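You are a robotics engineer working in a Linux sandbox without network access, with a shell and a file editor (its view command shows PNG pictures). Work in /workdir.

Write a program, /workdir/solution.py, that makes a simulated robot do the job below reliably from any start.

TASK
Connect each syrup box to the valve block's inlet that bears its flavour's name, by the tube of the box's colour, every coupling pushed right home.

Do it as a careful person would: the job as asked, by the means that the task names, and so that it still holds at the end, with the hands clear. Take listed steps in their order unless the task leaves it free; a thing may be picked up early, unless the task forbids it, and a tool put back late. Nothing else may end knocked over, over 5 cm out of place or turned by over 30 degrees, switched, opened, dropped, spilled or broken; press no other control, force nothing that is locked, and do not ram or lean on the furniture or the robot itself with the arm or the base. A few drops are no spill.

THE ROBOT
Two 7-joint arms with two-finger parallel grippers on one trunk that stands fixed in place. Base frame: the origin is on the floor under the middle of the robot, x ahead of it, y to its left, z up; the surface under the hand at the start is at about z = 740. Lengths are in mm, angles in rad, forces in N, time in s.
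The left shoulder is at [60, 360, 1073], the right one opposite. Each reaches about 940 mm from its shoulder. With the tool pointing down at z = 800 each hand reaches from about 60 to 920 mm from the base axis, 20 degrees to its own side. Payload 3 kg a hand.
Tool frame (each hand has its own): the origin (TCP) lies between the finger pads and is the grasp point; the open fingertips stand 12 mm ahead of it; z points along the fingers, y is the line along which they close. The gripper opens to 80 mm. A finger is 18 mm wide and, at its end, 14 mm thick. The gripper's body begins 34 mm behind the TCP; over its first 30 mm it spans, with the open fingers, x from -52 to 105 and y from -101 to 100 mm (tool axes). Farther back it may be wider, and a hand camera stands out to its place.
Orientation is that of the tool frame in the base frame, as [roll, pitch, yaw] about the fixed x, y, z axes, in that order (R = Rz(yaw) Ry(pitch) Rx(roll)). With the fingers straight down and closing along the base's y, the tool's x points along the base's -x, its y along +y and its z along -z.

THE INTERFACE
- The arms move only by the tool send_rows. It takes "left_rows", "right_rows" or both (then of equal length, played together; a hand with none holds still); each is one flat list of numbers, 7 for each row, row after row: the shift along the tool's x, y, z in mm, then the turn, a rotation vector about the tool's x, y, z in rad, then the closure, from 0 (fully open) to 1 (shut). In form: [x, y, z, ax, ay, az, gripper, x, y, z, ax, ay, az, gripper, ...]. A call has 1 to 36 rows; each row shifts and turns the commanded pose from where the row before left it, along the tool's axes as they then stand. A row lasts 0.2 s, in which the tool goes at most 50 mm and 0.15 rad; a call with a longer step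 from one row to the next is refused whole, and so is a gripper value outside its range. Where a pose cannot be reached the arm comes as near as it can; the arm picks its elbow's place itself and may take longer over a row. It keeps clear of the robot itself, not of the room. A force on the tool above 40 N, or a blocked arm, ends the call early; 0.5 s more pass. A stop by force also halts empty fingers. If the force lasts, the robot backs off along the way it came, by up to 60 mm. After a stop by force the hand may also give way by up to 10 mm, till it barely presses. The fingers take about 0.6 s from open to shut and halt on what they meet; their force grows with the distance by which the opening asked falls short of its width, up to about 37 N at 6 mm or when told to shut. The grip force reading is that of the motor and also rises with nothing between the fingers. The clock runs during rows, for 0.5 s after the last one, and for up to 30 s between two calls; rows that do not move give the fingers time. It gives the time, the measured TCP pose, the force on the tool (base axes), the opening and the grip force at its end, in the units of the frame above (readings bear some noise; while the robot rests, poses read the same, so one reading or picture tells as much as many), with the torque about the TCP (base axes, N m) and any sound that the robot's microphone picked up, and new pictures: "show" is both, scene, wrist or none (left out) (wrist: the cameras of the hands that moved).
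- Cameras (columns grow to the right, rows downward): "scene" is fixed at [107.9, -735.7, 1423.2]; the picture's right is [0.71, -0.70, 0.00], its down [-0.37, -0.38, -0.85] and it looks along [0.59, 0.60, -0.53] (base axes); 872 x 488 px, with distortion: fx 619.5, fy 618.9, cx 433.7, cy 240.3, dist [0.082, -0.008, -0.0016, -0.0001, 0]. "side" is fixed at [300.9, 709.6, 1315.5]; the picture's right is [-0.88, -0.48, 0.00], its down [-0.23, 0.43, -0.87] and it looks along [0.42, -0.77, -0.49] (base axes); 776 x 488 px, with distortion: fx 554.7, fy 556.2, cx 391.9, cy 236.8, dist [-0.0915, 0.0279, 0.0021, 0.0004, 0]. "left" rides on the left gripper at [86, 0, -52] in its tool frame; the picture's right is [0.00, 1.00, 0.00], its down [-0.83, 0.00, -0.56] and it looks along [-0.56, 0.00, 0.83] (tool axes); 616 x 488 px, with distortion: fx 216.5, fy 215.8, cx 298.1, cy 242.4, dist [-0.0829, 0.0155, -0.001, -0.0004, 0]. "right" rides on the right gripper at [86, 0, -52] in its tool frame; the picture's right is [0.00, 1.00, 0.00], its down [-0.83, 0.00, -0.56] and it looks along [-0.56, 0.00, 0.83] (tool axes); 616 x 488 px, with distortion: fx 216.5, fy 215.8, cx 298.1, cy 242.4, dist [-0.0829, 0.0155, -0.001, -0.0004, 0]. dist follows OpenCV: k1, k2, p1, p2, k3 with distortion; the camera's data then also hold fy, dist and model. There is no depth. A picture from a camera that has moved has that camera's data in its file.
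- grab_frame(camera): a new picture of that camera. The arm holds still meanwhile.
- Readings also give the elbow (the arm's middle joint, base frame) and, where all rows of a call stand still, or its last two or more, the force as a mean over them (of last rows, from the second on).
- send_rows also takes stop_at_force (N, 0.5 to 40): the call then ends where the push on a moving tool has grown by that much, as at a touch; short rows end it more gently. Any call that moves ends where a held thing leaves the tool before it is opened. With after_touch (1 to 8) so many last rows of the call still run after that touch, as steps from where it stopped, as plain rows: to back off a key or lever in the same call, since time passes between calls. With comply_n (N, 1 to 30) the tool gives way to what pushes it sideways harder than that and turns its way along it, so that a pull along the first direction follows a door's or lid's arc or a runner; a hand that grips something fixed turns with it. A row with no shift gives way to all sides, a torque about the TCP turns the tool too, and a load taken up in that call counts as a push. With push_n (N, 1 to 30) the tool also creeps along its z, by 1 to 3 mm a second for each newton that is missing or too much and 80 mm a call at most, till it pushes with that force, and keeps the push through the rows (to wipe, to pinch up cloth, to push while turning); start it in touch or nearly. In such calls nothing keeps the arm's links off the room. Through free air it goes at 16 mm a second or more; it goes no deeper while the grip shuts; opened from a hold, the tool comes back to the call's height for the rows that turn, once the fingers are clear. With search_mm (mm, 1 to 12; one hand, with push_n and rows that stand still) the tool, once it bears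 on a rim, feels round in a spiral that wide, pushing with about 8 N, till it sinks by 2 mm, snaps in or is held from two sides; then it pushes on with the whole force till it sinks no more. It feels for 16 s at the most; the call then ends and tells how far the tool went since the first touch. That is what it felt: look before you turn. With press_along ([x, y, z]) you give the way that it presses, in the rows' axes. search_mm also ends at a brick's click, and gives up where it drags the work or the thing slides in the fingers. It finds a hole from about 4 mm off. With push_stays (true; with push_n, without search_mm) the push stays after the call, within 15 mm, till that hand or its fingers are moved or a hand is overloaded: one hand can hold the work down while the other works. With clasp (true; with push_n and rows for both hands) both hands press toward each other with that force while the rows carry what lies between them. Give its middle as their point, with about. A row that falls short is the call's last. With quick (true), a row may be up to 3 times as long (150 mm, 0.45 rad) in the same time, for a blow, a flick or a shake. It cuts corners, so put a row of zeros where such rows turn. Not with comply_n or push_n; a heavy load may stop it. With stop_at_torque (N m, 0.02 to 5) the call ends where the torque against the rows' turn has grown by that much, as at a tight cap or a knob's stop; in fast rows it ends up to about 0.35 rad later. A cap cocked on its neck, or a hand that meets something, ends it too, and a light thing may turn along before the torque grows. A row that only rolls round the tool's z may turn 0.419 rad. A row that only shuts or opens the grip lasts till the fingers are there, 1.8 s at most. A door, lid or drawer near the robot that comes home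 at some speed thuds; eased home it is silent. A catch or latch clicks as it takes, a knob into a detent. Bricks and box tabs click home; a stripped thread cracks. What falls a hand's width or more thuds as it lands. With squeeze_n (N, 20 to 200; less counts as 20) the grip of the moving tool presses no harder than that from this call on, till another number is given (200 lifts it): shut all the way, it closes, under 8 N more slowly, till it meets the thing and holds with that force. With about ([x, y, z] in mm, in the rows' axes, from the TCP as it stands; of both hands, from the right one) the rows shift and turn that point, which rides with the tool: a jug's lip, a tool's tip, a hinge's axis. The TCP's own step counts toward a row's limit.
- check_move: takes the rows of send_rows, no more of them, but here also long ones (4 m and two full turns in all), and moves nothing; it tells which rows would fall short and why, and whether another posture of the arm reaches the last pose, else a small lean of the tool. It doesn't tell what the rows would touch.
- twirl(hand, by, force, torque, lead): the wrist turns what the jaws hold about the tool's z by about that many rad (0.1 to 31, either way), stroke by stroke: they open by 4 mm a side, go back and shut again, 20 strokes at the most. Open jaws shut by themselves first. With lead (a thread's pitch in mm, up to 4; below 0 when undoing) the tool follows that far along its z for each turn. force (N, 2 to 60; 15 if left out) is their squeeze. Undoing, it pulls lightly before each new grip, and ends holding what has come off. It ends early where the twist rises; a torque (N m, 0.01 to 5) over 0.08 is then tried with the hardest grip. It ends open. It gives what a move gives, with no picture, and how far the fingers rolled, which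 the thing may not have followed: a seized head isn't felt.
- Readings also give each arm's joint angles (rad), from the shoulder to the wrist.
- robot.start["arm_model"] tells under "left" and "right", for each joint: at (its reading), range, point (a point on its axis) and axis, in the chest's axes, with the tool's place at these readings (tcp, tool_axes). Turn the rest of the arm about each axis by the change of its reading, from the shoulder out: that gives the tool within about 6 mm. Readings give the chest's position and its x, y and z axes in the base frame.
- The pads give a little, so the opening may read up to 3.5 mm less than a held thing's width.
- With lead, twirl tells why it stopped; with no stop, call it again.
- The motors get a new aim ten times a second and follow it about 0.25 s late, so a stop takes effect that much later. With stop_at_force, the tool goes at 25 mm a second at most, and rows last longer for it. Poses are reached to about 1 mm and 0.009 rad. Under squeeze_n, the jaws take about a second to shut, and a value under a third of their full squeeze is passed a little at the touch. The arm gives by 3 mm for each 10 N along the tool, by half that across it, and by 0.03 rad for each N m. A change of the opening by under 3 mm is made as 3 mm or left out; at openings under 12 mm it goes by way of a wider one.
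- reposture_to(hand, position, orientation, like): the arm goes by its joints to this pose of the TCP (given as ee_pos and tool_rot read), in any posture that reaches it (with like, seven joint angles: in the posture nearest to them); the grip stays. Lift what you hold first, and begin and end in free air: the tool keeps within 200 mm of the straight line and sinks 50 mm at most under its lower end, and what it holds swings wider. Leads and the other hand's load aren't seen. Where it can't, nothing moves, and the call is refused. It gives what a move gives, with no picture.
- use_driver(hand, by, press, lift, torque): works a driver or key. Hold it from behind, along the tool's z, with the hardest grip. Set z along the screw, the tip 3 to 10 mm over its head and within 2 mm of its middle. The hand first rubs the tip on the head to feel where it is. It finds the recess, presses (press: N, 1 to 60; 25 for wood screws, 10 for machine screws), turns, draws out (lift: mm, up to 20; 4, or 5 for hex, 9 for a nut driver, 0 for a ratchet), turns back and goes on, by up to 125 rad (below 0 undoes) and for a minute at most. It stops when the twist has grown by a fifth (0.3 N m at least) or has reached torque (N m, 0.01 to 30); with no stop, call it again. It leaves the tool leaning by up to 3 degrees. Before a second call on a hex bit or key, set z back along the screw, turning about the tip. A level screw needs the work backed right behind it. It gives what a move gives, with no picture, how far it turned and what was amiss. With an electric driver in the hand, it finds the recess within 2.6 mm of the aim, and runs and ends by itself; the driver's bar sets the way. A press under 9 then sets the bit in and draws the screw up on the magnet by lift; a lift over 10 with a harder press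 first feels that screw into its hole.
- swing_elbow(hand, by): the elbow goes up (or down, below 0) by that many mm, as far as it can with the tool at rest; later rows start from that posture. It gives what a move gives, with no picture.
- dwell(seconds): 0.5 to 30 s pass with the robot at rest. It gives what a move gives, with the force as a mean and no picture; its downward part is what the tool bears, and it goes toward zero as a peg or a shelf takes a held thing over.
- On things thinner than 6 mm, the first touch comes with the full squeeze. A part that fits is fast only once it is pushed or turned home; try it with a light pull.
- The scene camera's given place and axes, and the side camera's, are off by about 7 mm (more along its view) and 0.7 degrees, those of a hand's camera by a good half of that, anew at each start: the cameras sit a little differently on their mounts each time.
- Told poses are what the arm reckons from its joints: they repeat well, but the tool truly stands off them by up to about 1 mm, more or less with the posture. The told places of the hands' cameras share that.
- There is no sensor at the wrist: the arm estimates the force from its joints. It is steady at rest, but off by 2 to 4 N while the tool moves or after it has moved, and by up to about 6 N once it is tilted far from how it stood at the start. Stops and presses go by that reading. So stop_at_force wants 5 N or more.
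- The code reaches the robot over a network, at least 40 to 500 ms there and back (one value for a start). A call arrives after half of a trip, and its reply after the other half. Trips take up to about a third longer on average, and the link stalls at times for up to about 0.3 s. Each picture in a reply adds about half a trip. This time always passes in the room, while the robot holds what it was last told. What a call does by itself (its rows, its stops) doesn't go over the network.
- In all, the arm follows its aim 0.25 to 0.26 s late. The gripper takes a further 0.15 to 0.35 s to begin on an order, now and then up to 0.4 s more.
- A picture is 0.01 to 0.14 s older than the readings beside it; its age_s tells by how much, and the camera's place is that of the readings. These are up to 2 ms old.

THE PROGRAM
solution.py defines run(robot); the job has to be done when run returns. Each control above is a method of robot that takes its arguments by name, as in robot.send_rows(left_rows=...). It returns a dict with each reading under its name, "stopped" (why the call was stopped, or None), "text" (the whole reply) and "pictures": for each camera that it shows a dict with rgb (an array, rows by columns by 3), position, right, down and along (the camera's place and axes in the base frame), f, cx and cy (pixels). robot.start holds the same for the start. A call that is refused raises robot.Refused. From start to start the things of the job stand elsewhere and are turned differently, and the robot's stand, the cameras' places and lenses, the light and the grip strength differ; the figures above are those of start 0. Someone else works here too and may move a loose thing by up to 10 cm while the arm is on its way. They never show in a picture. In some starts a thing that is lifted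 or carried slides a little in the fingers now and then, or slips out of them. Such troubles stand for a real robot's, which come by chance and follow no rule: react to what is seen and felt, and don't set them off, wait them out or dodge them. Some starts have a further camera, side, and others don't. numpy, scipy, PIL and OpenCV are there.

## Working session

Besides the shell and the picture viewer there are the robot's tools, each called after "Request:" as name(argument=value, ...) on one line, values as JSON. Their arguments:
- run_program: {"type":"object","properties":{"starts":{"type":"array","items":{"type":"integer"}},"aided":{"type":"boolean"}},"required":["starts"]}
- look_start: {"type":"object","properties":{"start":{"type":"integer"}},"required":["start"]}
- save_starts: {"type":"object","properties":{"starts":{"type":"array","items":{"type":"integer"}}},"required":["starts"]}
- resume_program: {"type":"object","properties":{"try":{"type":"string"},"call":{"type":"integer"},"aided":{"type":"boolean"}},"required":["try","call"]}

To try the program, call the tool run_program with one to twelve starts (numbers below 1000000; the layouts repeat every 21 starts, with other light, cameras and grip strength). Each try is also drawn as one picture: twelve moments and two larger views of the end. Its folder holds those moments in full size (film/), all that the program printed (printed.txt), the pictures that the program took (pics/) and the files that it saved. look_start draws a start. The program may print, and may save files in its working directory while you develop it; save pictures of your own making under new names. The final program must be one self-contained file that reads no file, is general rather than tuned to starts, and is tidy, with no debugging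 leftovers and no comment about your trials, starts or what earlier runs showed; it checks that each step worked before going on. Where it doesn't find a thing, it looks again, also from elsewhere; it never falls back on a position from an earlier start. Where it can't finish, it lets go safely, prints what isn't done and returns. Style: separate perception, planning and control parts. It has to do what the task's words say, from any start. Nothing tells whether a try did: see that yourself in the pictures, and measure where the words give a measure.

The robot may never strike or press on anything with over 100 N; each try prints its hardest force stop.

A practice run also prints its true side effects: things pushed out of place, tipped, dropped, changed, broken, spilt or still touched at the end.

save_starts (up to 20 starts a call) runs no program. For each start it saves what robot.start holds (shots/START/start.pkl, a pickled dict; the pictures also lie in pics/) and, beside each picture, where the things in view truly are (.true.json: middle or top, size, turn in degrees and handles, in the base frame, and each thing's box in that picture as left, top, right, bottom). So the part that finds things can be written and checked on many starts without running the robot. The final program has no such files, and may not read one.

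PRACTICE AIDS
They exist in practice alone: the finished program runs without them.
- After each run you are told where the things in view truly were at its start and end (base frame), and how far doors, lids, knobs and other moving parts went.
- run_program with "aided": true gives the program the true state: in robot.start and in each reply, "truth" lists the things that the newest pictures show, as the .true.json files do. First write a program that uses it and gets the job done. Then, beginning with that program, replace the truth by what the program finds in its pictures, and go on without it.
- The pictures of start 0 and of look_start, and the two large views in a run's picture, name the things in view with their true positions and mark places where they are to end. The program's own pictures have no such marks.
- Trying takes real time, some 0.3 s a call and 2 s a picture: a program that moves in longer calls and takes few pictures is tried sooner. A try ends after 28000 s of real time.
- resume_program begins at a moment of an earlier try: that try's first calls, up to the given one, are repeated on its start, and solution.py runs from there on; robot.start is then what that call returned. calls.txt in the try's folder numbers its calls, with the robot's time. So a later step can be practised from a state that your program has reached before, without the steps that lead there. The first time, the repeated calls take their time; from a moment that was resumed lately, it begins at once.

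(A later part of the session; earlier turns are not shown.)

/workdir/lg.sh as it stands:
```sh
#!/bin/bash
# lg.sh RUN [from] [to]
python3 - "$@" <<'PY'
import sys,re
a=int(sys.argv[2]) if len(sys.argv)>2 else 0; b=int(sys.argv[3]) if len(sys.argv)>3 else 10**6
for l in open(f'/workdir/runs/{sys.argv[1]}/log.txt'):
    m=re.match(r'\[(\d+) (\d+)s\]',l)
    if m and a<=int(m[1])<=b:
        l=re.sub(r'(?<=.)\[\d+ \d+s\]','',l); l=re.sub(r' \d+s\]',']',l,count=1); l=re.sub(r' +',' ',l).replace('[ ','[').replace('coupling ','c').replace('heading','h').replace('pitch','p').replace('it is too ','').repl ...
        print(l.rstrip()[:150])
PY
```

```bash
cd /workdir; cat src/a_head.py src/f_scene.py src/g_grasps.py
```

```text
"""Connects each syrup box to the valve inlet of its flavour by the tube of its colour.

Parts: geometry and the model of the things, perception, planning, control, and the job itself.
Lengths are in mm, angles in rad, forces in N, all in the base frame unless said otherwise.
"""
from dataclasses import dataclass, field
from itertools import product

import cv2
import numpy as np
from scipy import ndimage
from scipy.optimize import least_squares, linear_sum_assignment
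from scipy.spatial.transform import Rotation

# ---------------------------------------------------------------------------------------------
# Geometry, and the model of the things
# ---------------------------------------------------------------------------------------------

rad = np.radians
UP = np.array([0.0, 0.0, 1.0])
SIDE = {"left": 1, "right": -1}
CAMERA_PLACE = np.array([86.0, 0.0, -52.0])   # in the tool frame

ROUGH_TABLE_Z = 740.0
PORT_HEIGHT = 52.0                      # a port's axis over the table
RING_RADIUS, INLET_RADIUS = 18.0, 14.5  # a box port's coloured ring, an inlet's dark disc
INLET_PITCH = 42.0
BOX_WIDTH, BOX_DEPTH, BOX_HEIGHT = 105.0, 170.0, 200.0
BLOCK_MARGIN, BLOCK_DEPTH, BLOCK_HEIGHT = 28.0, 130.0, 156.0
NOSE, BODY, RELIEF = 16.0, 30.0, 8.0    # a coupling's parts, from its tip back
BODY_RADIUS, RELIEF_RADIUS, TUBE_RADIUS = 8.4, 4.8, 3.3
TUBE_LENGTH = 495.0


def unit(v):
    return np.asarray(v, float) / np.linalg.norm(v)


def level(heading):
    """The level unit vector of a heading."""
    return np.array([np.cos(heading), np.sin(heading), 0.0])


def across(heading):
    """The level unit vector to the left of a heading."""
    return np.array([-np.sin(heading), np.cos(heading), 0.0])


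def heading_of(v):
    return float(np.arctan2(v[1], v[0]))


def wrap(angle):
    return (angle + np.pi) % (2 * np.pi) - np.pi


def tool_axes(heading, tilt):
    """Fingers down, leaning by tilt toward heading, closing across it, the camera behind."""
    z = np.sin(tilt) * level(heading) - np.cos(tilt) * UP
    y = across(heading)
    return np.column_stack([np.cross(y, z), y, z])


# ---------------------------------------------------------------------------------------------
# Planning: what is known of the work place, and the room that the hand needs in it
# ---------------------------------------------------------------------------------------------

def block_of_points(xs, ys, zs, step=14.0):
    axes = [np.linspace(*span, int(np.ptp(span) / step) + 2) for span in (xs, ys, zs)]
    return np.stack(np.meshgrid(*axes), -1).reshape(-1, 3)


HAND = np.concatenate([block_of_points((-9, 9), (-28, 28), (-34, 12)),          # fingers
                       block_of_points((-20, 20), (-101, 101), (-60, -35)),     # body, front
                       block_of_points((-32, 32), (-101, 101), (-150, -62)),    # body, back
                       block_of_points((-53, -32), (-18, 18), (-80, -45)),      # block on its far side
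                       block_of_points((32, 100), (-18, 18), (-90, -49)),       # camera
                       block_of_points((-52, 52), (-52, 52), (-290, -110), 30)])


@dataclass(eq=False)
class Tube:
    colour: int
    box: Port
    inlet: Port
    ends: list = field(default_factory=list)    # where its loose couplings were seen or left

    @property
    def side(self):
        """1 where its box is to the left of its inlet, -1 where to the right."""
        return 1 if self.box.centre[1] > self.inlet.centre[1] else -1

    @property
    def open_ports(self):
        return [port for port in (self.box, self.inlet) if not port.plugged]

    @property
    def outer_end(self):
        return max(self.ends, key=lambda end: self.side * end.centre[1])

    def note(self, old, new):
        self.ends = [new if end is old else end for end in self.ends]
        return new


@dataclass
class Scene:
    boxes: list
    inlets: list
    table_z: float
    edges: tuple = None         # the table's front x, left y and right y
    palette: np.ndarray = None
    tubes: list = None

    @property
    def middle(self):
        return np.mean([inlet.centre for inlet in self.inlets], axis=0)

    @property
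    def face_x(self):
        return min(port.centre[0] for port in self.boxes + self.inlets)

    @property
    def looped(self):
        """The tubes that are plugged in at one end or both."""
        return [tube for tube in self.tubes if len(tube.open_ports) < 2]

    def brink(self, side):
        """How far out along the row the table reaches on a side."""
        return side * self.edges[side]

    def solids(self):
        """Boxes, block and plugged couplings as (front middle, heading, depth, width, bottom, top)."""
        span = np.linalg.norm(self.inlets[0].centre - self.inlets[-1].centre)
        solids = [(box.centre, box.heading, BOX_DEPTH, BOX_WIDTH, -PORT_HEIGHT, BOX_HEIGHT - PORT_HEIGHT)
                  for box in self.boxes]
        solids.append((self.middle, self.inlets[0].heading, BLOCK_DEPTH, span + 2 * BLOCK_MARGIN,
                       -PORT_HEIGHT, BLOCK_HEIGHT - PORT_HEIGHT))
        return solids + [(port.centre - 44 * port.way_in, port.heading, 44.0, 26.0, -PORT_HEIGHT, 12.0)
                         for port in self.boxes + self.inlets if port.plugged]

    def clearance(self, points):
        """How far each point is from the nearest solid; below 0 inside one."""
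        nearest = np.inf
        for front, heading, depth, width, bottom, top in self.solids():
            local = (points - front) @ np.column_stack([level(heading), across(heading), UP])
            outside = np.abs(local - [depth / 2, 0, (bottom + top) / 2]) - [depth / 2, width / 2, (top - bottom) / 2]
            nearest = np.minimum(nearest, np.linalg.norm(np.maximum(outside, 0), axis=-1)
                                 + np.minimum(outside.max(-1), 0))
        return nearest

    def room(self, pose):
        """How far the hand is from the nearest solid in a pose."""
        return float(self.clearance(pose[0] + HAND @ pose[1].T).min())

    def inside_edges(self, points):
        """How far points are from the table's nearest edge."""
        front, left, right = self.edges
        return np.minimum(points[..., 0] - front, np.minimum(left - points[..., 1], points[..., 1] - right))

    def plan_grid(self, y_range, height, step=PLAN_STEP):
        xs, ys = np.arange(self.edges[0] - 90, self.face_x + 60, step), np.arange(*y_range, step)
        return np.stack([*np.meshgrid(xs, ys, indexing="ij"), np.full((len(xs), len(ys)), self.table_z + height)], -1)


def between(start, goal, step=40.0, turn=0.12):
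    """Poses on the straight way from one pose to another, without the first."""
    spin = Rotation.from_matrix(start[1].T @ goal[1]).as_rotvec()
    count = int(max(1, np.ceil(np.linalg.norm(goal[0] - start[0]) / step), np.ceil(np.linalg.norm(spin) / turn)))
    return [(start[0] + share * (goal[0] - start[0]), start[1] @ Rotation.from_rotvec(share * spin).as_matrix())
            for share in np.arange(1, count + 1) / count]


def raised(pose, height):
    """The pose, straight above itself at no less than a height."""
    return np.array([*pose[0][:2], max(pose[0][2], height)]), pose[1]


def shifted(pose, shift):
    return pose[0] + shift, pose[1]


def route(scene, start, goal, height=95.0):
    """Way points from one pose to another: over the tubes, clear of the solids, turning by way of heading 0."""
    first, last = (raised(pose, scene.table_z + height) for pose in (start, goal))
    headings = wrap(np.array([heading_of(pose[1][:, 1]) - np.pi / 2 for pose in (start, goal)]))
    for back in (np.inf, -70.0, -120.0, -170.0, -220.0):
        near, far = ((np.array([min(pose[0][0], scene.face_x + back), *pose[0][1:]]), pose[1]) for pose in (first, last))
        halfway = [((near[0] + far[0]) / 2, tool_axes(headings.mean(), rad(15)))]
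        crossing = [near] + halfway * bool(np.ptp(headings) > 2.6) + [far]
        if all(scene.room(pose) > 8 for a, b in zip(crossing, crossing[1:]) for pose in [a] + between(a, b, 25.0)):
            break
    return [first, *crossing, last, goal]


def backed_off(scene, pose):
    """The pose, drawn back from the row as far as the hand needs room."""
    while scene.room(pose) < 15:
        pose = shifted(pose, -10 * level(0.0))
    return pose


def look_pose(eye, target):
    """The tool's pose that has its camera at eye, looking toward the row with target in the picture."""
    tilt = np.clip(np.arctan2(target[0] - eye[0], eye[2] - target[2]) - rad(31), rad(-10), rad(35))
    axes = tool_axes(0.0, tilt)
    return np.asarray(eye, float) - axes @ CAMERA_PLACE, axes


def first_looks(side):
    """Poses over the height of the boxes from which to find the row."""
    return [(np.array([670.0, side * y, ROUGH_TABLE_Z + 235]), tool_axes(0.0, rad(28))) for y in (340, 100)]


def survey_looks(ports, side):
    """Poses for one hand that face its half of the row, varied enough to calibrate its camera."""
    middle = np.median([port.centre for port in ports if not port.on_box] or [ports[0].centre], axis=0)
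    outer = max(side * (port.centre[1] - middle[1]) for port in ports)
    x, z = min(port.centre[0] for port in ports), middle[2]
    looks = ((35, 0, 95, 20, 80), (15, 40, 125, 100, 100), (-10, 0, 95, 60, 180), (30, 0, 105, outer / 2, 130),
             (0, 75, 165, outer - 130, 70), (-10, 0, 95, outer - 60, 180), (30, -30, 110, outer - 40, 100),
             (30, 0, 100, outer + 15, 140))
    return [(np.array([x - back, side * max(side * middle[1] + out, -20), z + up]), tool_axes(side * rad(turn), rad(tilt)))
            for tilt, turn, back, out, up in looks]


def close_looks(scene, point):
    """Three poses that see a point on the table from places in a triangle."""
    x = min(point[0] - 20, scene.face_x - 150)
    eyes = ((x, point[1] + 65, 195), (x - 95, point[1], 165), (x, point[1] - 65, 195))
    return [look_pose(np.array(eye) + scene.table_z * UP, point) for eye in eyes]


def box_looks(point):
    """Poses that face a box's front from well away."""
    return [(point + [-back, aside, up], tool_axes(0.0, rad(30)))
            for back, aside, up in ((190, -60, 170), (150, -20, 110), (190, 20, 110), (150, 60, 170))]


def read_scene(views, port_z, mounts):
    """The scene that the views show; None unless every box has its inlet beyond doubt."""
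    ports = find_ports(views, port_z)
    for _ in range(2):
        if len(ports) < 4:
            return None
        calibrate(views, ports, mounts)
        ports = settle_ports(views, ports)
        boxes, inlets = ([port for port in ports if port.on_box == kind] for kind in (True, False))
        if len(boxes) != len(inlets) or len(inlets) < 2:
            return None
        line_up(inlets)
        for box in boxes:
            box.heading = face_heading(views, box)
    error = calibrate(views, ports, mounts)
    scene = Scene(boxes, inlets, np.mean([port.centre[2] for port in ports]) - PORT_HEIGHT)
    partners, margin = match_names(views, boxes, inlets)
    foot = scene.middle - PORT_HEIGHT * UP
    reaches = [find_edge(views, foot, -level(0.0), (120, 450), (-300, 300)),
               find_edge(views, foot, across(0.0), (boxes[0].centre[1] - foot[1] + 60, 900), (30, 200)),
               find_edge(views, foot, -across(0.0), (foot[1] - boxes[-1].centre[1] + 60, 900), (-200, -30))]
    if error > 0.2 or margin < 0.15 or None in reaches:
        return None
    scene.edges = foot[0] - reaches[0], foot[1] + reaches[1], foot[1] - reaches[2]
    scene.palette = np.array([box_colour(views, box) for box in boxes])
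    scene.tubes = [Tube(colour, box, inlet) for colour, (box, inlet) in enumerate(zip(boxes, partners))]
    return scene


def has_moved(views, port):
    return not any(np.linalg.norm(at_height(*pair, port.centre) - port.centre) < 3 for pair in sightings(views, port))


def place_box(scene, views, tube):
    """Finds a tube's box again by the colour of its port. Tells whether the views show it."""
    for port in settle_ports(views, find_ports(views, tube.box.centre[2])):
        if port.on_box and np.abs(np.angle(box_colour(views, port) / scene.palette)).argmin() == tube.colour:
            for _ in range(2):
                port.centre = triangulate(sightings(views, port), port.centre)[0]
                port.heading = face_heading(views, port)
            tube.box.centre, tube.box.heading = port.centre, port.heading
            return True
    return False


def loose_couplings(scene, views, colour, y_range):
    """The couplings of a colour that are not plugged in, the best fitting first."""
    found = []
    for height in (8.0, 30.0, -20.0, -55.0):
        grid = scene.plan_grid(y_range, height)
        shaped = [view for view in views if view.pose()[0][2] > scene.table_z + 110]
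        for guess in spot_couplings(shaped, colour, grid, scene.clearance(grid + (8.0 - height) * UP) > 0):
            nearest = sorted((view for view in shaped if view.sees(guess.centre)), key=lambda view: view.distance(guess.centre))
            coupling = fit_coupling(nearest[:4], guess)
            if (coupling and coupling.misfit < 0.21
                    and all(np.linalg.norm(coupling.centre - port.centre) > 30 for port in scene.boxes + scene.inlets)
                    and all(np.linalg.norm(coupling.centre - other.centre) > 14 for other in found)):
                found.append(rested(scene, coupling))
        if found:
            break
    return sorted(found, key=lambda coupling: coupling.misfit)


def shows_coupling(views, port, colour):
    """Whether a coupling of that colour stands out of a port."""
    points = port.centre - np.outer(np.arange(12.0, 30.0, 2.0), port.way_in)
    nearest = sorted((view for view in views if view.sees(points).all()), key=lambda view: view.distance(port.centre))
    return occupied(nearest[:4], points, [colour], strict=False).mean() > 0.4


def rested(scene, coupling):
    """A coupling found about at the table's height lies flat on it."""
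    if coupling.centre[2] < scene.table_z + 10.0 and scene.inside_edges(coupling.centre) > 0:
        coupling.centre[2], coupling.pitch = scene.table_z + 8.0, 0.0
    return coupling

# ---------------------------------------------------------------------------------------------
# Planning: how to get at a coupling
# ---------------------------------------------------------------------------------------------

PLUG_TILT = rad(30)
GRIP_BACK, GRIP_OVER = 14.0, 8.5    # the TCP behind the middle of the held body, and over its axis


@dataclass(frozen=True)
class Grip:
    opening: float
    widths: tuple       # between which the opening lies with the right thing held
    squeeze: float
    press: float        # how much deeper than planned the fingers try to go


BY_SIDES = Grip(25.0, (13.0, 17.0), 200.0, 0.0)
BY_ENDS = Grip(42.0, (26.0, 39.0), 20.0, 2.0)
BY_TUBE = Grip(17.0, (1.5, 14.0), 20.0, 1.0)


@dataclass
class Stretch:
    """Where along the row a loose coupling should lie, measured outward on one side."""
    side: int
    least: float        # from here outward it may stay
    near: float         # between near and far it is laid when it has to be moved
    far: float

    def holds(self, coupling):
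        return self.side * coupling.centre[1] > self.least


@dataclass
class Sight:
    """A coupling from close by, with what lies round it."""
    coupling: Coupling
    views: list
    others: list

    def crowded(self, scene, points, strict=False):
        colours = [colour for colour in range(len(scene.palette)) if colour != self.coupling.colour]
        return occupied(self.views, points, colours, strict)

    def overhung(self, scene, points):
        """Whether a tube that is plugged in passes over points on the table."""
        colours = [tube.colour for tube in scene.looped if tube.colour != self.coupling.colour]
        column = points + np.arange(0.0, 56.0, 4.0)[:, None, None] * UP
        return bool(colours) and occupied(self.views, column, colours, strict=True).sum() > 5

    def gap_to_couplings(self, points):
        """How far points are, seen from above, from the sides of the other couplings."""
        axes = np.array([other.at(np.arange(-19.0, 30.0, 6.0)) for other in self.others]).reshape(-1, 3)
        return np.linalg.norm(points[..., None, :2] - axes[:, :2], axis=-1).min(-1, initial=1e3) - BODY_RADIUS


def plug_grasp(coupling):
    """The grasp by the body's sides from which a coupling can be pushed home."""
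    axes = tool_axes(coupling.heading, PLUG_TILT + coupling.pitch)
    return coupling.at(-GRIP_BACK) + GRIP_OVER * np.cross(coupling.axis, across(coupling.heading)), axes


def end_grasp(coupling, turn, tilt=0.0, reach=0.0):
    """A grasp by the body's two end faces, the fingertips lying over the nose and the relief.

    It needs no room beside the coupling. The hand's heading is the coupling's plus turn, about a
    right angle. With reach, the middle of the fingertips stays that far short of the coupling.
    """
    axes = Rotation.from_rotvec(-coupling.pitch * across(coupling.heading)).as_matrix()
    axes = axes @ tool_axes(coupling.heading + turn, tilt)
    return coupling.centre + axes @ np.array([reach, 0.0, -17.0]), axes


def end_grasps(scene, coupling):
    """The end grasps that have room, as (turn, tilt, reach), the plainest first."""
    rated = []
    for square, skew, (tilt, reach) in product((-90, 90), (0, -7, 7, -14, 14, -21, 21),
                                               ((0, 0), (10, 0), (20, 0), (26, 3), (30, 5), (33, 7))):
        grasp = rad(square + skew), rad(tilt), float(reach)
        heading = abs(wrap(coupling.heading + grasp[0]))
        if (heading < rad(115) and reach + BODY / 2 * abs(np.sin(rad(skew))) < 9
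                and scene.room(end_grasp(coupling, *grasp)) > (2.0 if reach else 5.0)):
            rated.append((2.5 * abs(skew) + tilt + 3 * reach + 12 * heading, grasp))
    return [grasp for _, grasp in sorted(rated)]


def footprint(coupling, ahead, aside, height=0.0, step=2.5):
    """Points round a coupling: a span along it, a span to its left, a height over its axis."""
    local = block_of_points(ahead, aside, (height, height), step)[::2]
    return coupling.centre + local @ np.array([level(coupling.heading), across(coupling.heading), UP])


def under_fingers(coupling, height=0.0):
    reach = BY_SIDES.opening / 2 + 15
    return np.concatenate([footprint(coupling, (-24, 8), aside, height) for aside in ((-reach, -9), (9, reach))])


def under_camera(coupling, height=0.0):
    return footprint(coupling, (-135, -90), (-32, 32), height, 4.0)


def pinned(scene, sight):
    """Whether a coupling lies under a plugged tube, so that to lift it would be to pull at that tube."""
    return sight.overhung(scene, footprint(sight.coupling, (-38, 38), (-10, 10)))


def hindrance(scene, sight, fussy):
    """What keeps the hand from grasping a coupling to plug it; None if nothing does."""
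    coupling = sight.coupling
    if coupling.pitch > rad(3):
        return "its nose points up"
    if scene.room(plug_grasp(coupling)) < 3:
        return "it is too near the row"
    if (sight.crowded(scene, under_fingers(coupling, -4.5)).sum() > 3
            or any(sight.crowded(scene, under_fingers(coupling, height), strict=True).sum() > 5 for height in (6, 14, 24))
            or sight.gap_to_couplings(under_fingers(coupling)).min() < 0 or pinned(scene, sight)):
        return "there is no room for the fingers"
    if fussy and any(sight.crowded(scene, under_camera(coupling, height), strict=True).sum() > 5 for height in (20, 28, 36)):
        return "there is no room for the camera"
    return None


def free_places(scene, sight, stretch, tried):
    """Where in a stretch to lay a coupling so that it can be grasped to plug, the best first.

    With each place comes whether tubes next to it have to be pushed aside.
    """
    start, side = sight.coupling, stretch.side
    nose = side if side * np.sin(start.heading) > -0.5 else -side
    middle = side * np.clip(side * start.centre[1], stretch.near, stretch.far)
    grid = scene.plan_grid((middle - 300, middle + 300), TUBE_RADIUS, 3.0)
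    aloft = np.any([sight.crowded(scene, grid + height * UP, strict=True) for height in range(18, 54, 6)], axis=0)
    to_tubes, to_loops = (3.0 * ndimage.distance_transform_edt(~taken) if taken.any() else np.full(taken.shape, 1e3)
                          for taken in (sight.crowded(scene, grid), aloft))
    to_couplings = sight.gap_to_couplings(grid)

    def gap(distances, points):
        index = np.clip(np.rint((points[:, :2] - grid[0, 0, :2]) / 3).astype(int), 0, np.array(distances.shape) - 1)
        return distances[index[:, 0], index[:, 1]].min()

    rated = []
    for centre in grid[::2, ::5].reshape(-1, 3) + (8.0 - TUBE_RADIUS) * UP:
        shift, inside = centre - start.centre, scene.inside_edges(centre)
        if inside < 50 or centre[0] > scene.face_x - 60 or not stretch.near < side * centre[1] < stretch.far:
            continue
        slant = np.clip(shift[0] / 700, -0.15, 0.15)
        place = Coupling(start.colour, centre, nose * (np.pi / 2 - slant))
        body, fingers = footprint(place, (-22, 28), (-8, 8), step=4), footprint(place, (-26, 14), (-28, 28), step=4)
        camera, spare = under_camera(place), gap(to_tubes, fingers)
        trail = centre - np.outer(np.arange(0.0, max(np.linalg.norm(shift) - 40, 1), 3.0), unit(shift + 1e-6))
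        cost = (0.5 * abs(shift[0]) + max(0.6 * nose * shift[1], -1.2 * nose * shift[1]) + 1.5 * max(85 - inside, 0)
                + 2 * max(12 - spare, 0) + (spare < 6) * (15 + 6 * max(80 - inside, 0)) + 25 * max(7 - gap(to_tubes, body), 0)
                + 1.5 * max(6 - gap(to_couplings, fingers), 0) + 15 * (gap(to_couplings, camera) < 0)
                + 100 * (gap(to_loops, fingers) < 6) + 100 * (gap(to_loops, camera) < 6)
                + 60 * (gap(to_tubes, trail) < 2) + 80 * sum(np.linalg.norm(centre - earlier) < 35 for earlier in tried))
        rated.append((cost, len(rated), place, spare < 6))
    return ((place, tight) for _, _, place, tight in sorted(rated)
            if scene.room(plug_grasp(place)) > 9 and scene.room(end_grasp(place, -nose * np.pi / 2)) > 9)


def resting_pose(scene, y, nose, height=8.0):
    """The pose for laying down a coupling held to be plugged, with its tube straight along the row."""
    y = np.clip(y, scene.edges[-1] + 70, scene.edges[1] - 70)
    place = Coupling(0, np.array([scene.face_x - 120, y, scene.table_z + height]), nose * np.pi / 2)
    return backed_off(scene, plug_grasp(place))


def tube_grasp(spot, turn, tilt):
    """A grasp across the tube at a spot on it, with the fingertips just past its underside."""
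    axes = tool_axes(spot.heading + turn, tilt)
    return spot.centre - 2.5 * UP - axes @ np.array([9.0 * np.sign(tilt), 0.0, 12.0]), axes


def tube_grasps(scene, sight, avoid):
    """Ways to take a coupling's tube, as (spot, turn, tilt), the nearest to the coupling first."""
    coupling, rated = sight.coupling, []
    grid = scene.plan_grid(coupling.centre[1] + np.array([-240, 240]), TUBE_RADIUS)
    for spot in tube_spots(sight.views, coupling.colour, grid):
        away = np.linalg.norm(coupling.centre - spot.centre)
        if (away < 42 or scene.inside_edges(spot.centre) < 5
                or sight.overhung(scene, footprint(spot, (-18, 18), (-23, 23), step=4))):
            continue
        if (coupling.centre - spot.centre) @ spot.axis < 0:
            spot.heading = wrap(spot.heading + np.pi)
        beside = np.concatenate([footprint(spot, (-10, 10), aside) for aside in ((-23, -5), (5, 23))])
        for turn, tilt in product((0.0, np.pi), rad([0, 14, 26])):
            heading = abs(wrap(spot.heading + turn))
            if heading < rad(125) and scene.room(tube_grasp(spot, turn, tilt)) > 4:
                cost = (away + 15 * heading + 40 * tilt + 60 * (sight.crowded(scene, beside, strict=True).sum() > 2)
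                        + 150 * (sight.gap_to_couplings(beside).min() < 0)
                        + 150 * sum(np.linalg.norm(spot.centre - earlier) < 25 for earlier in avoid))
                rated.append((cost, len(rated), spot, turn, tilt))
    return [grasp[2:] for grasp in sorted(rated)]


def free_run(scene, sight, spot):
    """How far fingers that hold a tube at a spot can push it ahead before they meet a plugged tube."""
    for ahead in range(20, 130, 10):
        if sight.overhung(scene, footprint(spot, (ahead, ahead + 10), (-20, 20))):
            break
    return ahead - 15.0


def plug_pose(port, tip, axes, depth):
    """The tool's pose that has the held coupling's tip at a depth in a port."""
    return port.centre + depth * port.way_in - axes @ tip, axes


def plug_axes(scene, port, tip):
    """The tool's axes for plugging a port, rolled about the coupling so that the hand has room; the best first."""
    rated = []
    for roll in range(-42, 43, 6):
        axes = Rotation.from_rotvec(rad(roll) * port.way_in).as_matrix() @ tool_axes(port.heading, PLUG_TILT)
        points = plug_pose(port, tip, axes, NOSE)[0] + HAND @ axes.T
        room = min(scene.clearance(points).min(), points[:, 2].min() - scene.table_z)
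        rated.append((abs(roll) + 8 * max(4 - room, 0), roll, axes))
    print("   rolls", [(round(cost), roll) for cost, roll, _ in sorted(rated)[:3]])  #D
    return [axes for _, _, axes in sorted(rated)]
```

```bash
cd /workdir; cat src/h_arm.py src/i_eyes.py src/j_hands.py
```

```text
# ---------------------------------------------------------------------------------------------
# Control: one arm
# ---------------------------------------------------------------------------------------------

class Mishap(Exception):
    """A step did not work; the job looks again and goes on from what it finds."""


class Arm:
    def __init__(self, robot, hand, mounts):
        self.robot, self.hand, self.mounts = robot, hand, mounts
        self.side, self.reply, self.closure = SIDE[hand], robot.start, 1.0
        self.grip = None            # the kind of grip with which the fingers hold something
        self.tip = None             # the held coupling's tip in the tool frame
        self.way_down = None        # the pose in which what is held can be let go
        self.heard_snap = False

    def reading(self, name):
        return np.asarray(self.reply[f"{self.hand}_{name}"], float)

    @property
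    def pose(self):
        return self.reading("ee_pos"), Rotation.from_euler("xyz", self.reading("tool_rot")).as_matrix()

    @property
    def force(self):
        return self.reading("ft_force")

    @property
    def width(self):
        return float(self.reading("gripper_width"))

    def is_at(self, pose, distance, angle):
        return np.linalg.norm(self.pose[0] - pose[0]) < distance and np.allclose(self.pose[1], pose[1], atol=angle)

    def rows(self, way, step, turn):
        rows, here = [], self.pose
        for goal in way:
            if np.linalg.norm(goal[0] - here[0]) < 0.01 and np.allclose(goal[1], here[1], atol=1e-4):
                continue
            for pose in between(here, goal, step, turn):
                rows.append([*here[1].T @ (pose[0] - here[0]),
                             *Rotation.from_matrix(here[1].T @ pose[1]).as_rotvec(), self.closure])
                here = pose
        return rows

    def send(self, rows, show="none", **options):
        """Plays rows, in as many calls as they need. Gives why they were stopped, or None."""
        for first in range(0, len(rows), 36):
            flat = [float(value) for row in rows[first:first + 36] for value in row]
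            self.reply = self.robot.send_rows(**{f"{self.hand}_rows": flat}, **options,
                                              show=show if first + 36 >= len(rows) else "none")
            self.heard_snap |= "snap" in self.reply["text"]
            if self.reply["stopped"]:
                break
        return self.reply["stopped"]

    def still(self, count):
        return [[0.0] * 6 + [self.closure]] * count

    def move(self, way, step=40.0, turn=0.12, rest=0, **options):
        return self.send(self.rows(way, step, turn) + self.still(rest) or self.still(1), **options)

    def travel(self, way, step=40.0, turn=0.12, **options):
        """A move through free air, which has to end where it should with what it holds."""
        stopped = self.move(way, step, turn, **options)
        self.check_hold()
        if stopped:
            raise Mishap(f"the {self.hand} arm was stopped: {stopped}")
        if np.linalg.norm(self.pose[0] - way[-1][0]) > 25:
            raise Mishap(f"the {self.hand} arm fell short")

    def check_hold(self):
        if self.grip and self.width < 0.7 * self.grip.widths[0]:
            self.grip = None
            raise Mishap("the tube slipped out of the fingers")

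    def ease(self, goal):
        """A slow move that ends where the hand or what it holds meets something. Tells whether it got there."""
        stopped = not self.is_at(goal, 1.5, 0.015) and self.move([goal], 10.0, 0.05, stop_at_force=10.0)
        self.check_hold()
        return not stopped

    def draw(self, goal):
        """A slow move that drags a tube. Where the tube catches, it eases off and tries from aside."""
        for aside in ([-20, 0, 15], [-20, 0, 25], [45, 0, -10], [-45, 0, 20]):
            back = unit(self.pose[0] - goal[0] + 1e-6)
            if self.ease(goal):
                return
            print("  the tube caught", self.pose[0].round(), self.force)  #D
            self.ease(shifted(self.pose, 25 * back))
            self.ease(shifted(self.pose, aside))
        raise Mishap("the tube is caught on something")

    def settle(self, pose, tolerance=0.4):
        for _ in range(3):
            if not self.is_at(pose, tolerance, 0.004):
                self.travel([pose], rest=1)

    def reaches(self, way):
        rows = self.rows(way, 2000.0, 1.5)
        reply = self.robot.check_move(**{f"{self.hand}_rows": [float(value) for row in rows for value in row]})
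        return "short" not in reply["text"]

    def straighten(self):
        """Brings the arm back to a posture like that of the start, with the tool where it is."""
        like = self.robot.start[f"{self.hand}_joint angles"]
        try:
            self.reply = self.robot.reposture_to(hand=self.hand, like=[float(angle) for angle in like],
                                                 position=self.reading("ee_pos").tolist(),
                                                 orientation=self.reading("tool_rot").tolist())
        except self.robot.Refused as refusal:
            print(f"the {self.hand} arm keeps its posture: {refusal}")

    @property
    def twist(self):
        """How far the upper arm is rolled away from the plain posture with the elbow on top."""
        return abs(self.reading("joint angles")[2])

    def set_opening(self, opening, **options):
        self.closure = 1 - opening / 80
        return self.send(self.still(1), **options)

    def view(self):
        picture = self.reply["pictures"].get(self.hand) or self.robot.grab_frame(camera=self.hand)["pictures"][self.hand]
        return View(picture, self.hand, self.mounts, self.width)

    def look(self, way, step=45.0):
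        self.travel(way, step, 0.14, rest=1, show="wrist")
        return self.view()

# ---------------------------------------------------------------------------------------------
# Control: moving about and looking
# ---------------------------------------------------------------------------------------------

class Crew:
    """Both arms, and what they have seen. One arm works at a time while the other is parked."""

    def __init__(self, robot):
        self.robot, self.mounts = robot, {hand: np.zeros(6) for hand in SIDE}
        self.arms = {side: Arm(robot, hand, self.mounts) for hand, side in SIDE.items()}
        self.scene = None

    def way_to(self, arm, pose, height=95.0):
        return route(self.scene, arm.pose, pose, height) if self.scene else [raised(arm.pose, pose[0][2]), pose]

    def park(self, arm):
        pose = np.array([500.0, arm.side * 480.0, ROUGH_TABLE_Z + 340]), tool_axes(0.0, 0.0)
        if np.linalg.norm(arm.pose[0] - pose[0]) > 15:
            arm.travel(self.way_to(arm, pose, 230.0), 48.0, 0.14)
        if arm.twist > 0.45:
            arm.straighten()

    def call_on(self, side):
        self.park(self.arms[-side])
        return self.arms[side]

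    def look(self, arm, pose):
        return tint(arm.look(self.way_to(arm, pose)), self.scene.palette, self.scene.table_z)

    def look_on(self, arm, pose):
        return self.look(arm, backed_off(self.scene, pose))

    def survey(self):
        """Finds the boxes, the inlets and which belongs to which, and calibrates the hands' cameras."""
        port_z, views = ROUGH_TABLE_Z + PORT_HEIGHT, []
        for side in (-1, 1):
            arm = self.call_on(side)
            views += [arm.look([pose]) for pose in first_looks(side)]
        for offset in ((0, 0, 0), (-25, 30, 15), (-50, -30, -10)):
            ports = find_ports(views, port_z)
            for side in (1, -1):
                arm = self.call_on(side)
                poses = survey_looks(ports, side) if ports else first_looks(side)
                views += [arm.look([shifted(pose, offset)]) for pose in poses]
            self.scene = read_scene(views, port_z, self.mounts)
            if self.scene:
                return self.note_ends([tint(view, self.scene.palette, self.scene.table_z) for view in views])
        raise Mishap("the boxes and their inlets were not made out")

    def note_ends(self, views):
        """Notes the loose couplings. One too many means that a port has lost its own."""
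        for tube in self.scene.tubes:
            ends = loose_couplings(self.scene, views, tube.colour, self.scene.edges[:0:-1])
            for port in (tube.box, tube.inlet):
                if port.plugged and len(ends) > len(tube.open_ports):
                    port.plugged = shows_coupling(views, port, tube.colour)
            tube.ends = ends[:len(tube.open_ports)]

    def scan(self):
        """Looks the whole table over for loose couplings and for boxes that have been moved."""
        views, x, z = [], self.scene.face_x, self.scene.table_z
        for side in (1, -1):
            arm = self.call_on(side)
            for i, y in enumerate(side * np.linspace(self.scene.brink(side) - 70, -30, 5)):
                views.append(self.look_on(arm, look_pose([x - 190 - 90 * (i % 2), y, z + 210], [x - 150, y, z])))
        self.note_ends(views)
        for tube in self.scene.tubes:
            if not tube.box.plugged and has_moved(views, tube.box):
                arm = self.call_on(tube.side)
                found = place_box(self.scene, [self.look_on(arm, pose) for pose in box_looks(tube.box.centre)], tube)
                print("   box looked for", tube.colour, found, tube.box)  #D

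    def inspect(self, arm, end):
        """A close look at the coupling that was at or near a place; None if there is none."""
        if arm.twist > 0.7:
            self.park(arm)
        for _ in range(2):
            poses = close_looks(self.scene, end.centre)
            poses = poses if arm.pose[0][1] > end.centre[1] else poses[::-1]
            views = [self.look_on(arm, pose) for pose in poses]
            span = end.centre[1] + np.array([-230, 230])
            found = loose_couplings(self.scene, views, end.colour, span)
            if not found:
                return None
            coupling = min(found, key=lambda other: np.linalg.norm(other.centre - end.centre))
            if abs(coupling.centre[1] - end.centre[1]) < 70:
                break
            end = coupling
        grid = self.scene.plan_grid(span, 8.0)
        others = [other for colour in range(len(self.scene.palette))
                  for other in spot_couplings(views, colour, grid, self.scene.clearance(grid) > 0)
                  if np.linalg.norm(other.centre - coupling.centre) > 12 or colour != coupling.colour]
        return Sight(coupling, views, others)

# ---------------------------------------------------------------------------------------------
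# Control: handling couplings
# ---------------------------------------------------------------------------------------------

GIVE = 0.28     # how far the arm yields, in mm for each N
TWIST = rad(2.2) * np.array([1, 1, -1, -1, -1, -1, 1, 1])


class Fitter(Crew):
    def spy(self, *args):  #D
        pass  #D
  #D
    def take(self, arm, pose, grip):
        """Goes down to a pose and shuts the fingers. Tells whether they hold a thing of the expected width."""
        arm.closure = 1 - grip.opening / 80
        above = shifted(pose, 22 * UP)
        arm.travel(self.way_to(arm, above, 0.0 if np.linalg.norm(arm.pose[0] - pose[0]) < 80 else 95.0), 30.0, rest=1)
        arm.settle(above, 0.8)
        arm.move([shifted(pose, -grip.press * UP)], 4.0, stop_at_force=12.0, rest=1)
        miss = (arm.pose[0] - pose[0]).round(1), arm.force  #D
        shut = arm.pose[0][2] < pose[0][2] + 2.8 and not arm.set_opening(0.0, squeeze_n=grip.squeeze)
        print("   grip", *miss, arm.width)  #D
        if not (shut and grip.widths[0] < arm.width < grip.widths[1]):
            self.let_go(arm, grip.opening)
            return False
        arm.grip, arm.way_down = grip, pose
        return True

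    def take_to_plug(self, arm, coupling):
        if not self.take(arm, plug_grasp(coupling), BY_SIDES):
            return False
        arm.tip = (coupling.at(BODY / 2 + NOSE) - arm.pose[0]) @ arm.pose[1] * [1, 0, 1]
        return True

    def last_look(self, arm, sight, pose, grip):
        """The coupling as measured with one more look from just above a pose."""
        arm.closure = 1 - grip.opening / 80
        view = self.look(arm, shifted(pose, 65 * UP))
        coupling = fit_coupling(sight.views + [view], sight.coupling)
        alone = coupling and fit_coupling([view, view], coupling)
        if not alone or alone.misfit > 0.25 or np.linalg.norm(coupling.centre - sight.coupling.centre) > 5:
            raise Mishap("the coupling is no longer where it was")
        return rested(self.scene, coupling)

    def let_go(self, arm, opening, retreat=30 * UP):
        arm.grip = None
        arm.set_opening(opening)
        arm.move([shifted(arm.pose, retreat)], 8.0, stop_at_force=12.0)

    def lower(self, arm, pose, height=90.0):
        """Carries what is held over the other tubes to a place on the table. Tells if it got down there."""
        for point in self.way_to(arm, raised(pose, self.scene.table_z + height), height):
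            arm.draw(point)
        arm.move([shifted(pose, 0.5 * UP)], 5.0, stop_at_force=8.0)
        arm.check_hold()
        return arm.pose[0][2] < pose[0][2] + 3

    def move_by_ends(self, arm, sight, place, tight):
        """Moves a coupling by its end faces, pushing tubes aside with it where the place is tight."""
        for turn, tilt, reach in end_grasps(self.scene, sight.coupling)[:12]:
            pose = end_grasp(sight.coupling, turn, tilt, reach)
            goal = end_grasp(place, np.sign(turn) * np.pi / 2, min(tilt, rad(15)), reach)
            if turn * place.heading < 0 and arm.reaches(self.way_to(arm, pose) + [goal]):
                break
        else:
            return False
        print(f"  moving it to {place.centre[:2].round()} {tight} by {np.degrees([turn, tilt]).round()}")  #D
        coupling = self.last_look(arm, sight, pose, BY_ENDS)
        if not self.take(arm, end_grasp(coupling, turn, tilt, reach), BY_ENDS):
            return False
        in_lane = abs(place.centre[0] - coupling.centre[0]) < 0.25 * abs(place.centre[1] - coupling.centre[1])
        if self.lower(arm, goal, 50.0 if in_lane and not self.scene.looped else 90.0) and tight:
            for aside in (27, -27, 0):
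                arm.ease(shifted(goal, aside * across(place.heading) + UP))
        self.let_go(arm, BY_ENDS.opening)
        return True

    def move_by_tube(self, arm, sight, place, tried):
        """Moves a coupling by the tube behind it: roughly to a place or, with no place, a little way ahead."""
        for spot, turn, tilt in tube_grasps(self.scene, sight, tried)[:12]:
            if place:
                target = Coupling(spot.colour, place.at(-np.linalg.norm(sight.coupling.centre - spot.centre)), place.heading)
            else:
                run = free_run(self.scene, sight, spot)
                target = Coupling(spot.colour, spot.at(run), spot.heading)
                if run < 40:
                    continue
            pose, goal = tube_grasp(spot, turn, tilt), tube_grasp(target, turn, tilt)
            goal = shifted(goal, 3 * UP - max(8 - self.scene.room(goal), 0) * level(0.0))
            if arm.reaches(self.way_to(arm, pose) + [goal]):
                break
        else:
            return False
        print(f"  hauling it to {target.centre[:2].round()} from {spot.centre.round(1)} {np.degrees([spot.heading, turn, tilt]).round()} {bool(place)}")  #D
        tried.append(spot.centre)
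        if not self.take(arm, pose, BY_TUBE):
            return False
        if place:
            self.lower(arm, goal)
        else:
            arm.ease(shifted(pose, 3 * UP))
            arm.ease(goal)
        self.let_go(arm, BY_TUBE.opening)
        return True

    def fetch(self, arm, tube, end, stretch, take=True):
        """Brings a loose end into a stretch and, with take, grasps it there to plug it. Tells whether it was moved."""
        tried, fumbled = [], False
        for attempt in range(8):
            sight = self.inspect(arm, end)
            if sight is None:
                raise Mishap("the coupling is not where it was expected")
            end = tube.note(end, sight.coupling)
            trouble = "the fingers missed it" if fumbled else hindrance(self.scene, sight, fussy=attempt < 2)
            print(f"  coupling {tube.colour} at {end.centre.round(1)}, heading {np.degrees(end.heading):.0f} pitch {np.degrees(end.pitch):.0f}: {trouble}")  #D
            if stretch.holds(end) and not take:
                return attempt > 0
            if stretch.holds(end) and not trouble and arm.reaches(self.way_to(arm, plug_grasp(end))):
                end = tube.note(end, self.last_look(arm, sight, plug_grasp(end), BY_SIDES))
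                if self.take_to_plug(arm, end):
                    return attempt > 0
                fumbled = True
                continue
            if pinned(self.scene, sight):
                self.move_by_tube(arm, sight, None, tried)
                continue
            if stretch.near - stretch.side * end.centre[1] > 120:
                ahead = np.array([self.scene.face_x - 130, stretch.side * stretch.near, self.scene.table_z])
                sight.views += [self.look_on(arm, pose) for pose in close_looks(self.scene, ahead)[::-2 * stretch.side]]
            place, tight = next(free_places(self.scene, sight, stretch, tried), (None, False))
            if place is None:
                raise Mishap("there is no place to lay the coupling")
            if self.move_by_ends(arm, sight, place, tight):
                tried.append(place.centre)
                end, fumbled = tube.note(end, place), False
            elif self.move_by_tube(arm, sight, place, tried):
                end, fumbled = tube.note(end, place), False
        raise Mishap("the coupling could not be freed")

    def lift_out(self, arm, side, y):
        """Draws the held tube out along its lane from under all else, till it hangs free."""
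        lane, outward = max(arm.pose[0][0], self.scene.edges[0] + 70), tool_axes(side * np.pi / 2, PLUG_TILT)
        for x, height in ((lane, 110), (lane, 260), (self.scene.face_x - 90, 600)):
            for pose in self.way_to(arm, backed_off(self.scene, (np.array([x, y, self.scene.table_z + height]), outward)), 0.0):
                arm.draw(pose)

    def lay_out(self, arm, side, port, lane):
        """Turns the hanging tube about, sets its end down to one side of a port, and lays it taut toward the port."""
        foot = side * min(side * port.centre[1] + 480, self.scene.brink(side) - 70)
        lane, inward = np.clip(lane, self.scene.face_x - 150, self.scene.face_x - 125), tool_axes(-side * np.pi / 2, PLUG_TILT)
        arc = [backed_off(self.scene, (np.array([lane, foot - side * short, self.scene.table_z + height]), inward))
               for short, height in ((100, 600), (150, 470), (330, 370), (450, 220), (470, 135))]
        arm.travel([(arc[0][0] + [60, 0, 0], tool_axes(0.0, PLUG_TILT)), arc[0]], 15.0, 0.06, rest=8)
        self.spy(arm)  #D
        arm.travel(arc[1:], 16.0)
        self.spy(arm)  #D
        arm.way_down = resting_pose(self.scene, arc[-1][0][1] - side * 30, -side, 45.0)

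    def locate(self, arm, port):
        """Measures a port again, from where the held tube does not hide it."""
        axes = tool_axes(port.heading, PLUG_TILT)
        nearer = np.sign((arm.pose[0] - port.centre) @ across(port.heading)) or arm.side
        views = []
        for offset in np.array([80, 125, 45, -80]) * nearer:
            pose = backed_off(self.scene, (port.centre - 95 * port.way_in + offset * across(port.heading) + 70 * UP, axes))
            if arm.side * pose[0][1] > -165:
                views.append(arm.look(self.way_to(arm, pose, 120.0), 25.0))
                pairs = sightings(views, port)
                if pairs:
                    centre = at_height(*pairs[0], port.centre)
                    print(f"  port off by {(centre - port.centre).round(1)}")  #D
                    if len(pairs) > 1:
                        port.centre = triangulate(pairs, port.centre)[0]
                    if len(pairs) > 1 or np.linalg.norm(centre - port.centre) < 2.5:
                        return
        raise Mishap("the port is not where it was")

    def push_home(self, arm, port, axes, search):
        """Feels the held coupling into a port and pushes. Tells whether it snapped in; if not, it is drawn back."""
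        def pose(depth):
            return plug_pose(port, arm.tip, axes, depth)

        def depth():
            return float((arm.pose[0] - pose(0)[0]) @ port.way_in)

        def press(push, twist=()):
            """Steers the force toward a straight push; twisting to and fro takes the friction out of it."""
            to_tool = arm.pose[1].T
            rows = [[*to_tool @ (GIVE * (arm.force - unloaded + push * port.way_in)), 0, 0, 0, 1.0]]
            rows += [[0, 0, 0, *to_tool @ (angle * port.way_in), 1.0] for angle in twist]
            arm.send(rows + arm.still(2), about=arm.tip.tolist())
            arm.check_hold()
            log.append(f"{depth():.1f}/{(arm.force - unloaded) @ port.way_in:.0f}{'!' * ('snap' in arm.reply['text'])}")  #D

        arm.travel(self.way_to(arm, shifted(pose(-50), 25 * UP), 0.0) + [pose(-30)], 20.0, 0.08, rest=1)
        unloaded, arm.heard_snap = arm.force, False
        if not arm.move([pose(-8)], 5.0, stop_at_force=10.0, rest=1):
            arm.settle(pose(-8))
            unloaded = arm.force
        arm.send(arm.still(3), push_n=8.0, search_mm=search, press_along=(axes.T @ port.way_in).tolist())
        log = [f"found {depth():.1f} off {(arm.pose[0] - pose(depth())[0]).round(1)}"]  #D
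        sag = pose(0)[0][2] - arm.pose[0][2]
        if depth() > 2 and abs(sag) > 2.5 and not arm.heard_snap:
            arm.move([shifted(arm.pose, sag * UP)], 1.5, stop_at_force=15.0, rest=1)
        for _ in range(3):
            if 2 < depth() < 9 and not arm.heard_snap:
                press(9.0, TWIST)
        found = depth()
        for push in (13, 15, 16, 17, 18, 19, 20, 21, 22):
            if found > 7 and depth() < min(found + 8, NOSE + 7) and not arm.heard_snap:
                press(push, TWIST)
        if arm.heard_snap:
            press(10.0)
            press(0.0)
        else:
            arm.travel([shifted(arm.pose, -(depth() + 30) * port.way_in)], 4.0)
        print('   ', *log, arm.heard_snap)  #D
        return arm.heard_snap

    def plug(self, arm, port):
        for search in (6.0, 11.0):
            if port.on_box or search > 6:
                self.locate(arm, port)
            axes = next((axes for axes in plug_axes(self.scene, port, arm.tip)[:8]
                         if arm.reaches([plug_pose(port, arm.tip, axes, depth) for depth in (-30, NOSE + 12)])), None)
            if axes is None:
                raise Mishap("the port is out of reach")
            if self.push_home(arm, port, axes, search):
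                port.plugged = True
                return self.let_go(arm, BY_SIDES.opening, -50 * axes[:, 2])
        raise Mishap("the coupling did not snap into the port")

    def unplug(self, arm, tube, port):
        if not self.take_to_plug(arm, Coupling(tube.colour, port.centre - BODY / 2 * port.way_in, port.heading)):
            raise Mishap("the plugged coupling could not be grasped")
        port.plugged = False
        arm.way_down = resting_pose(self.scene, tube.side * self.scene.brink(tube.side), tube.side)
        arm.travel([shifted(arm.pose, -45 * port.way_in)], 4.0)

    def stand_down(self, arm):
        """Puts down what a hand holds, opens it, and takes it up out of the tubes."""
        try:
            if arm.grip:
                self.lower(arm, arm.way_down, 110.0)
        except Mishap as mishap:
            print(f"While putting a tube down: {mishap}.")
            if arm.grip:
                arm.ease((np.array([*arm.pose[0][:2], self.scene.table_z + 50]), arm.pose[1]))
        if arm.grip or arm.pose[0][2] < self.scene.table_z + 200:
            self.let_go(arm, BY_ENDS.opening if arm.grip is BY_ENDS else BY_SIDES.opening + 5, 70 * UP)
```

```bash
cd /workdir; cat devtail.py; ./lg.sh 030_start61 330 420 | head -50
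```

```text
import sys,types,pickle,builtins
np.set_printoptions(precision=1,suppress=True,linewidth=200)
class Spy:
    def __init__(s,robot,n=0): s._r=robot; s.n=n; s.start=robot.start; s.t=robot.start['time']; s.Refused=robot.Refused
    def __getattr__(s,k):
        f=getattr(s._r,k)
        def g(*a,**kw):
            s.n+=1; r=f(*a,**kw)
            if r.get('pictures'): open('shots.txt','a').write(f'{s.n}\n'*len(r['pictures']))
            if 'time' in r and k!='check_move': s.t=r['time']
            if r.get('stopped') and not kw.get('stop_at_force') and not kw.get('search_mm'): print('   STOP',r['stopped'][:110])
            if 'thud' in r.get('text',''): print('   THUD')
            return r
        return g
def begin(robot,state=None):
    m=types.ModuleType('lib'); sys.modules['lib']=m
    for c in (Port,Coupling,Tube,Scene,Grip): c.__module__='lib'; setattr(m,c.__name__,c)
    st=pickle.load(open(state,'rb')) if state else dict(n=0)
    spy=Spy(robot,st['n']); job=Job(spy)
    if state:
        job.mounts.update(st['mounts']); job.scene=st['scene']
        for k,a in job.arms.items(): a.closure=st['arms'][k]['closure']
    log=open('log.txt','a')
    def pr(*a,**k):
        builtins.print(f'[{spy.n} {spy.t:.0f}s]',*a,flush=True,file=log,**k)
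        if a and str(a[0]).startswith(('MISHAP','Not done','Giving','While','The ')): builtins.print(f'[{spy.n}]',str(a[0])[:90])
    begin.__globals__['print']=pr
    def peek(arm):
        r=robot.grab_frame(camera='scene'); spy.n+=1; open('shots.txt','a').write(f'{spy.n}\n')
        pr('    peek',arm.pose[0].round(),' '.join(t['name'][0]+'%d,%d,%d'%(t['centre'][0],t['centre'][1],t['centre'][2]-740) for t in r.get('truth',[]) if 'coupling' in t['name'] and not (abs(t['centre'][2]-792)<3 and t['centre'][0]>740)))
    if PEEK: job.spy=peek
    def save():
        pickle.dump(dict(n=spy.n,mounts=job.mounts,scene=job.scene,arms={k:dict(closure=a.closure) for k,a in job.arms.items()}),open(f'state{spy.n}.pkl','wb')); pr('saved')
    job.save=save
    return spy,job
def run(robot):
    spy,job=begin(robot,STATE)
    try:
        if not STATE:
            job.survey(); job.save()
            print(job.scene.middle,np.array(job.scene.edges),[len(t.ends) for t in job.scene.tubes])
        job.work()
    finally:
        job.finish()
PEEK=True
STATE=None
[331] found 8.5 off [-0 -1.1 -1.6] 8.9/-6 9.5/-11 9.8/-7 10.7/-12 11.2/-15 13.8/-9! 13.8/-10 13.7/-1 True
[334] peek [740 -144 842] r654,474,9 r705,-70,8 y617,434,9 y599,-112,9 p618,-575,9
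[334] saved
[339] c4 at [617.3 -569.9 748.2], h -80 p 0: None
[344] grip [0.2 -0.1 -0 ] [-0.9 -2 2.6] 14.5
[346] port off by [0.7 1.2 0 ]
[346] rolls [(0, 0), (6, -6), (6, 6)]
[360] found 8.3 off [0 -0.8 0.4] 8.7/-7 9.0/-9 9.0/-7 9.6/-8 12.8/-6! 12.8/-8 12.8/-3 True
[362] saved
[362] == tube 1
[366] c0 at [655 471.7 748.2], h 99 p 0: None
[366] saved
[369] c1 at [617.7 431.6 748.2], h 92 p 0: None
[375] grip [0.1 -0.1 0.7] [-0.8 -1.6 1.3] 14.6
[383] peek [617 280 1340] r654,474,9 r705,-70,8 y617,263,592 y615,385,108
[386] peek [618 -89 876] r654,474,9 r705,-70,8 y618,-106,127 y595,413,9
[386] rolls [(24, 0), (41, -6), (41, 6)]
[394] MISHAP the port is out of reach
[404] MISHAP the left arm fell short
[412] MISHAP the left arm fell short
[420] MISHAP the left arm fell short
```

```bash
cd /workdir; ./lg.sh 030_start9 300 400 | head -40; ls runs/030_start9 | head; sed -n 355,372p runs/030_start9/calls.txt | cut -c1-200
```

```text
[302] grip [0.8 0.4 -1.6] [0.2 -0.7 2 ] 28.1
[310] c3 at [645.2 -448.7 748.9], h -83 p 0: None
[318] grip [-0.3 -0.6 -0.6] [-0.1 -1.5 2.5] 15.3
[321] port off by [-1 -0.9 0 ]
[321] rolls [(0, 0), (6, -6), (6, 6)]
[334] found 9.9 off [0 -0.1 -0 ] 10.8/-8 11.6/-11 12.4/-12 15.7/-6! 15.7/-8 15.7/-2 True
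[336] saved
[336] == tube 1
[340] c0 at [647.2 500.1 748.9], h 97 p 0: None
[340] saved
[343] c1 at [600.3 486.7 748.9], h 88 p 0: None
[349] grip [0.6 0.3 0.3] [2.1 0.4 -1.9] 14.8
[356] peek [623 330 1342] r646,504,9 r720,-39,9 y623,312,592 y626,435,109 p621,67,8 p589,-480,9
[359] peek [620 -40 876] r646,504,9 r720,-39,9 y621,-57,126 y619,462,9 p621,67,8 p589,-480,9
[359] rolls [(24, 0), (34, 6), (41, 12)]
[367] MISHAP the port is out of reach
[377] MISHAP the left arm fell short
[385] MISHAP the left arm fell short
[393] MISHAP the left arm fell short
calls.txt
film
film.png
log.txt
pics
printed.txt
shots.txt
solution.py
state167.pkl
state211.pkl
355 926.3 s send_rows
356 926.4 s grab_frame
357 934.3 s send_rows
358 935.9 s send_rows
359 936.0 s grab_frame
360 936.2 s check_move
361 936.3 s check_move
362 936.5 s check_move
363 936.5 s check_move
364 936.7 s check_move
365 936.8 s check_move
366 936.9 s check_move
367 937.0 s check_move
368 939.0 s send_rows
369 942.1 s send_rows
370 943.3 s send_rows
371 946.7 s send_rows
372 950.3 s send_rows
```

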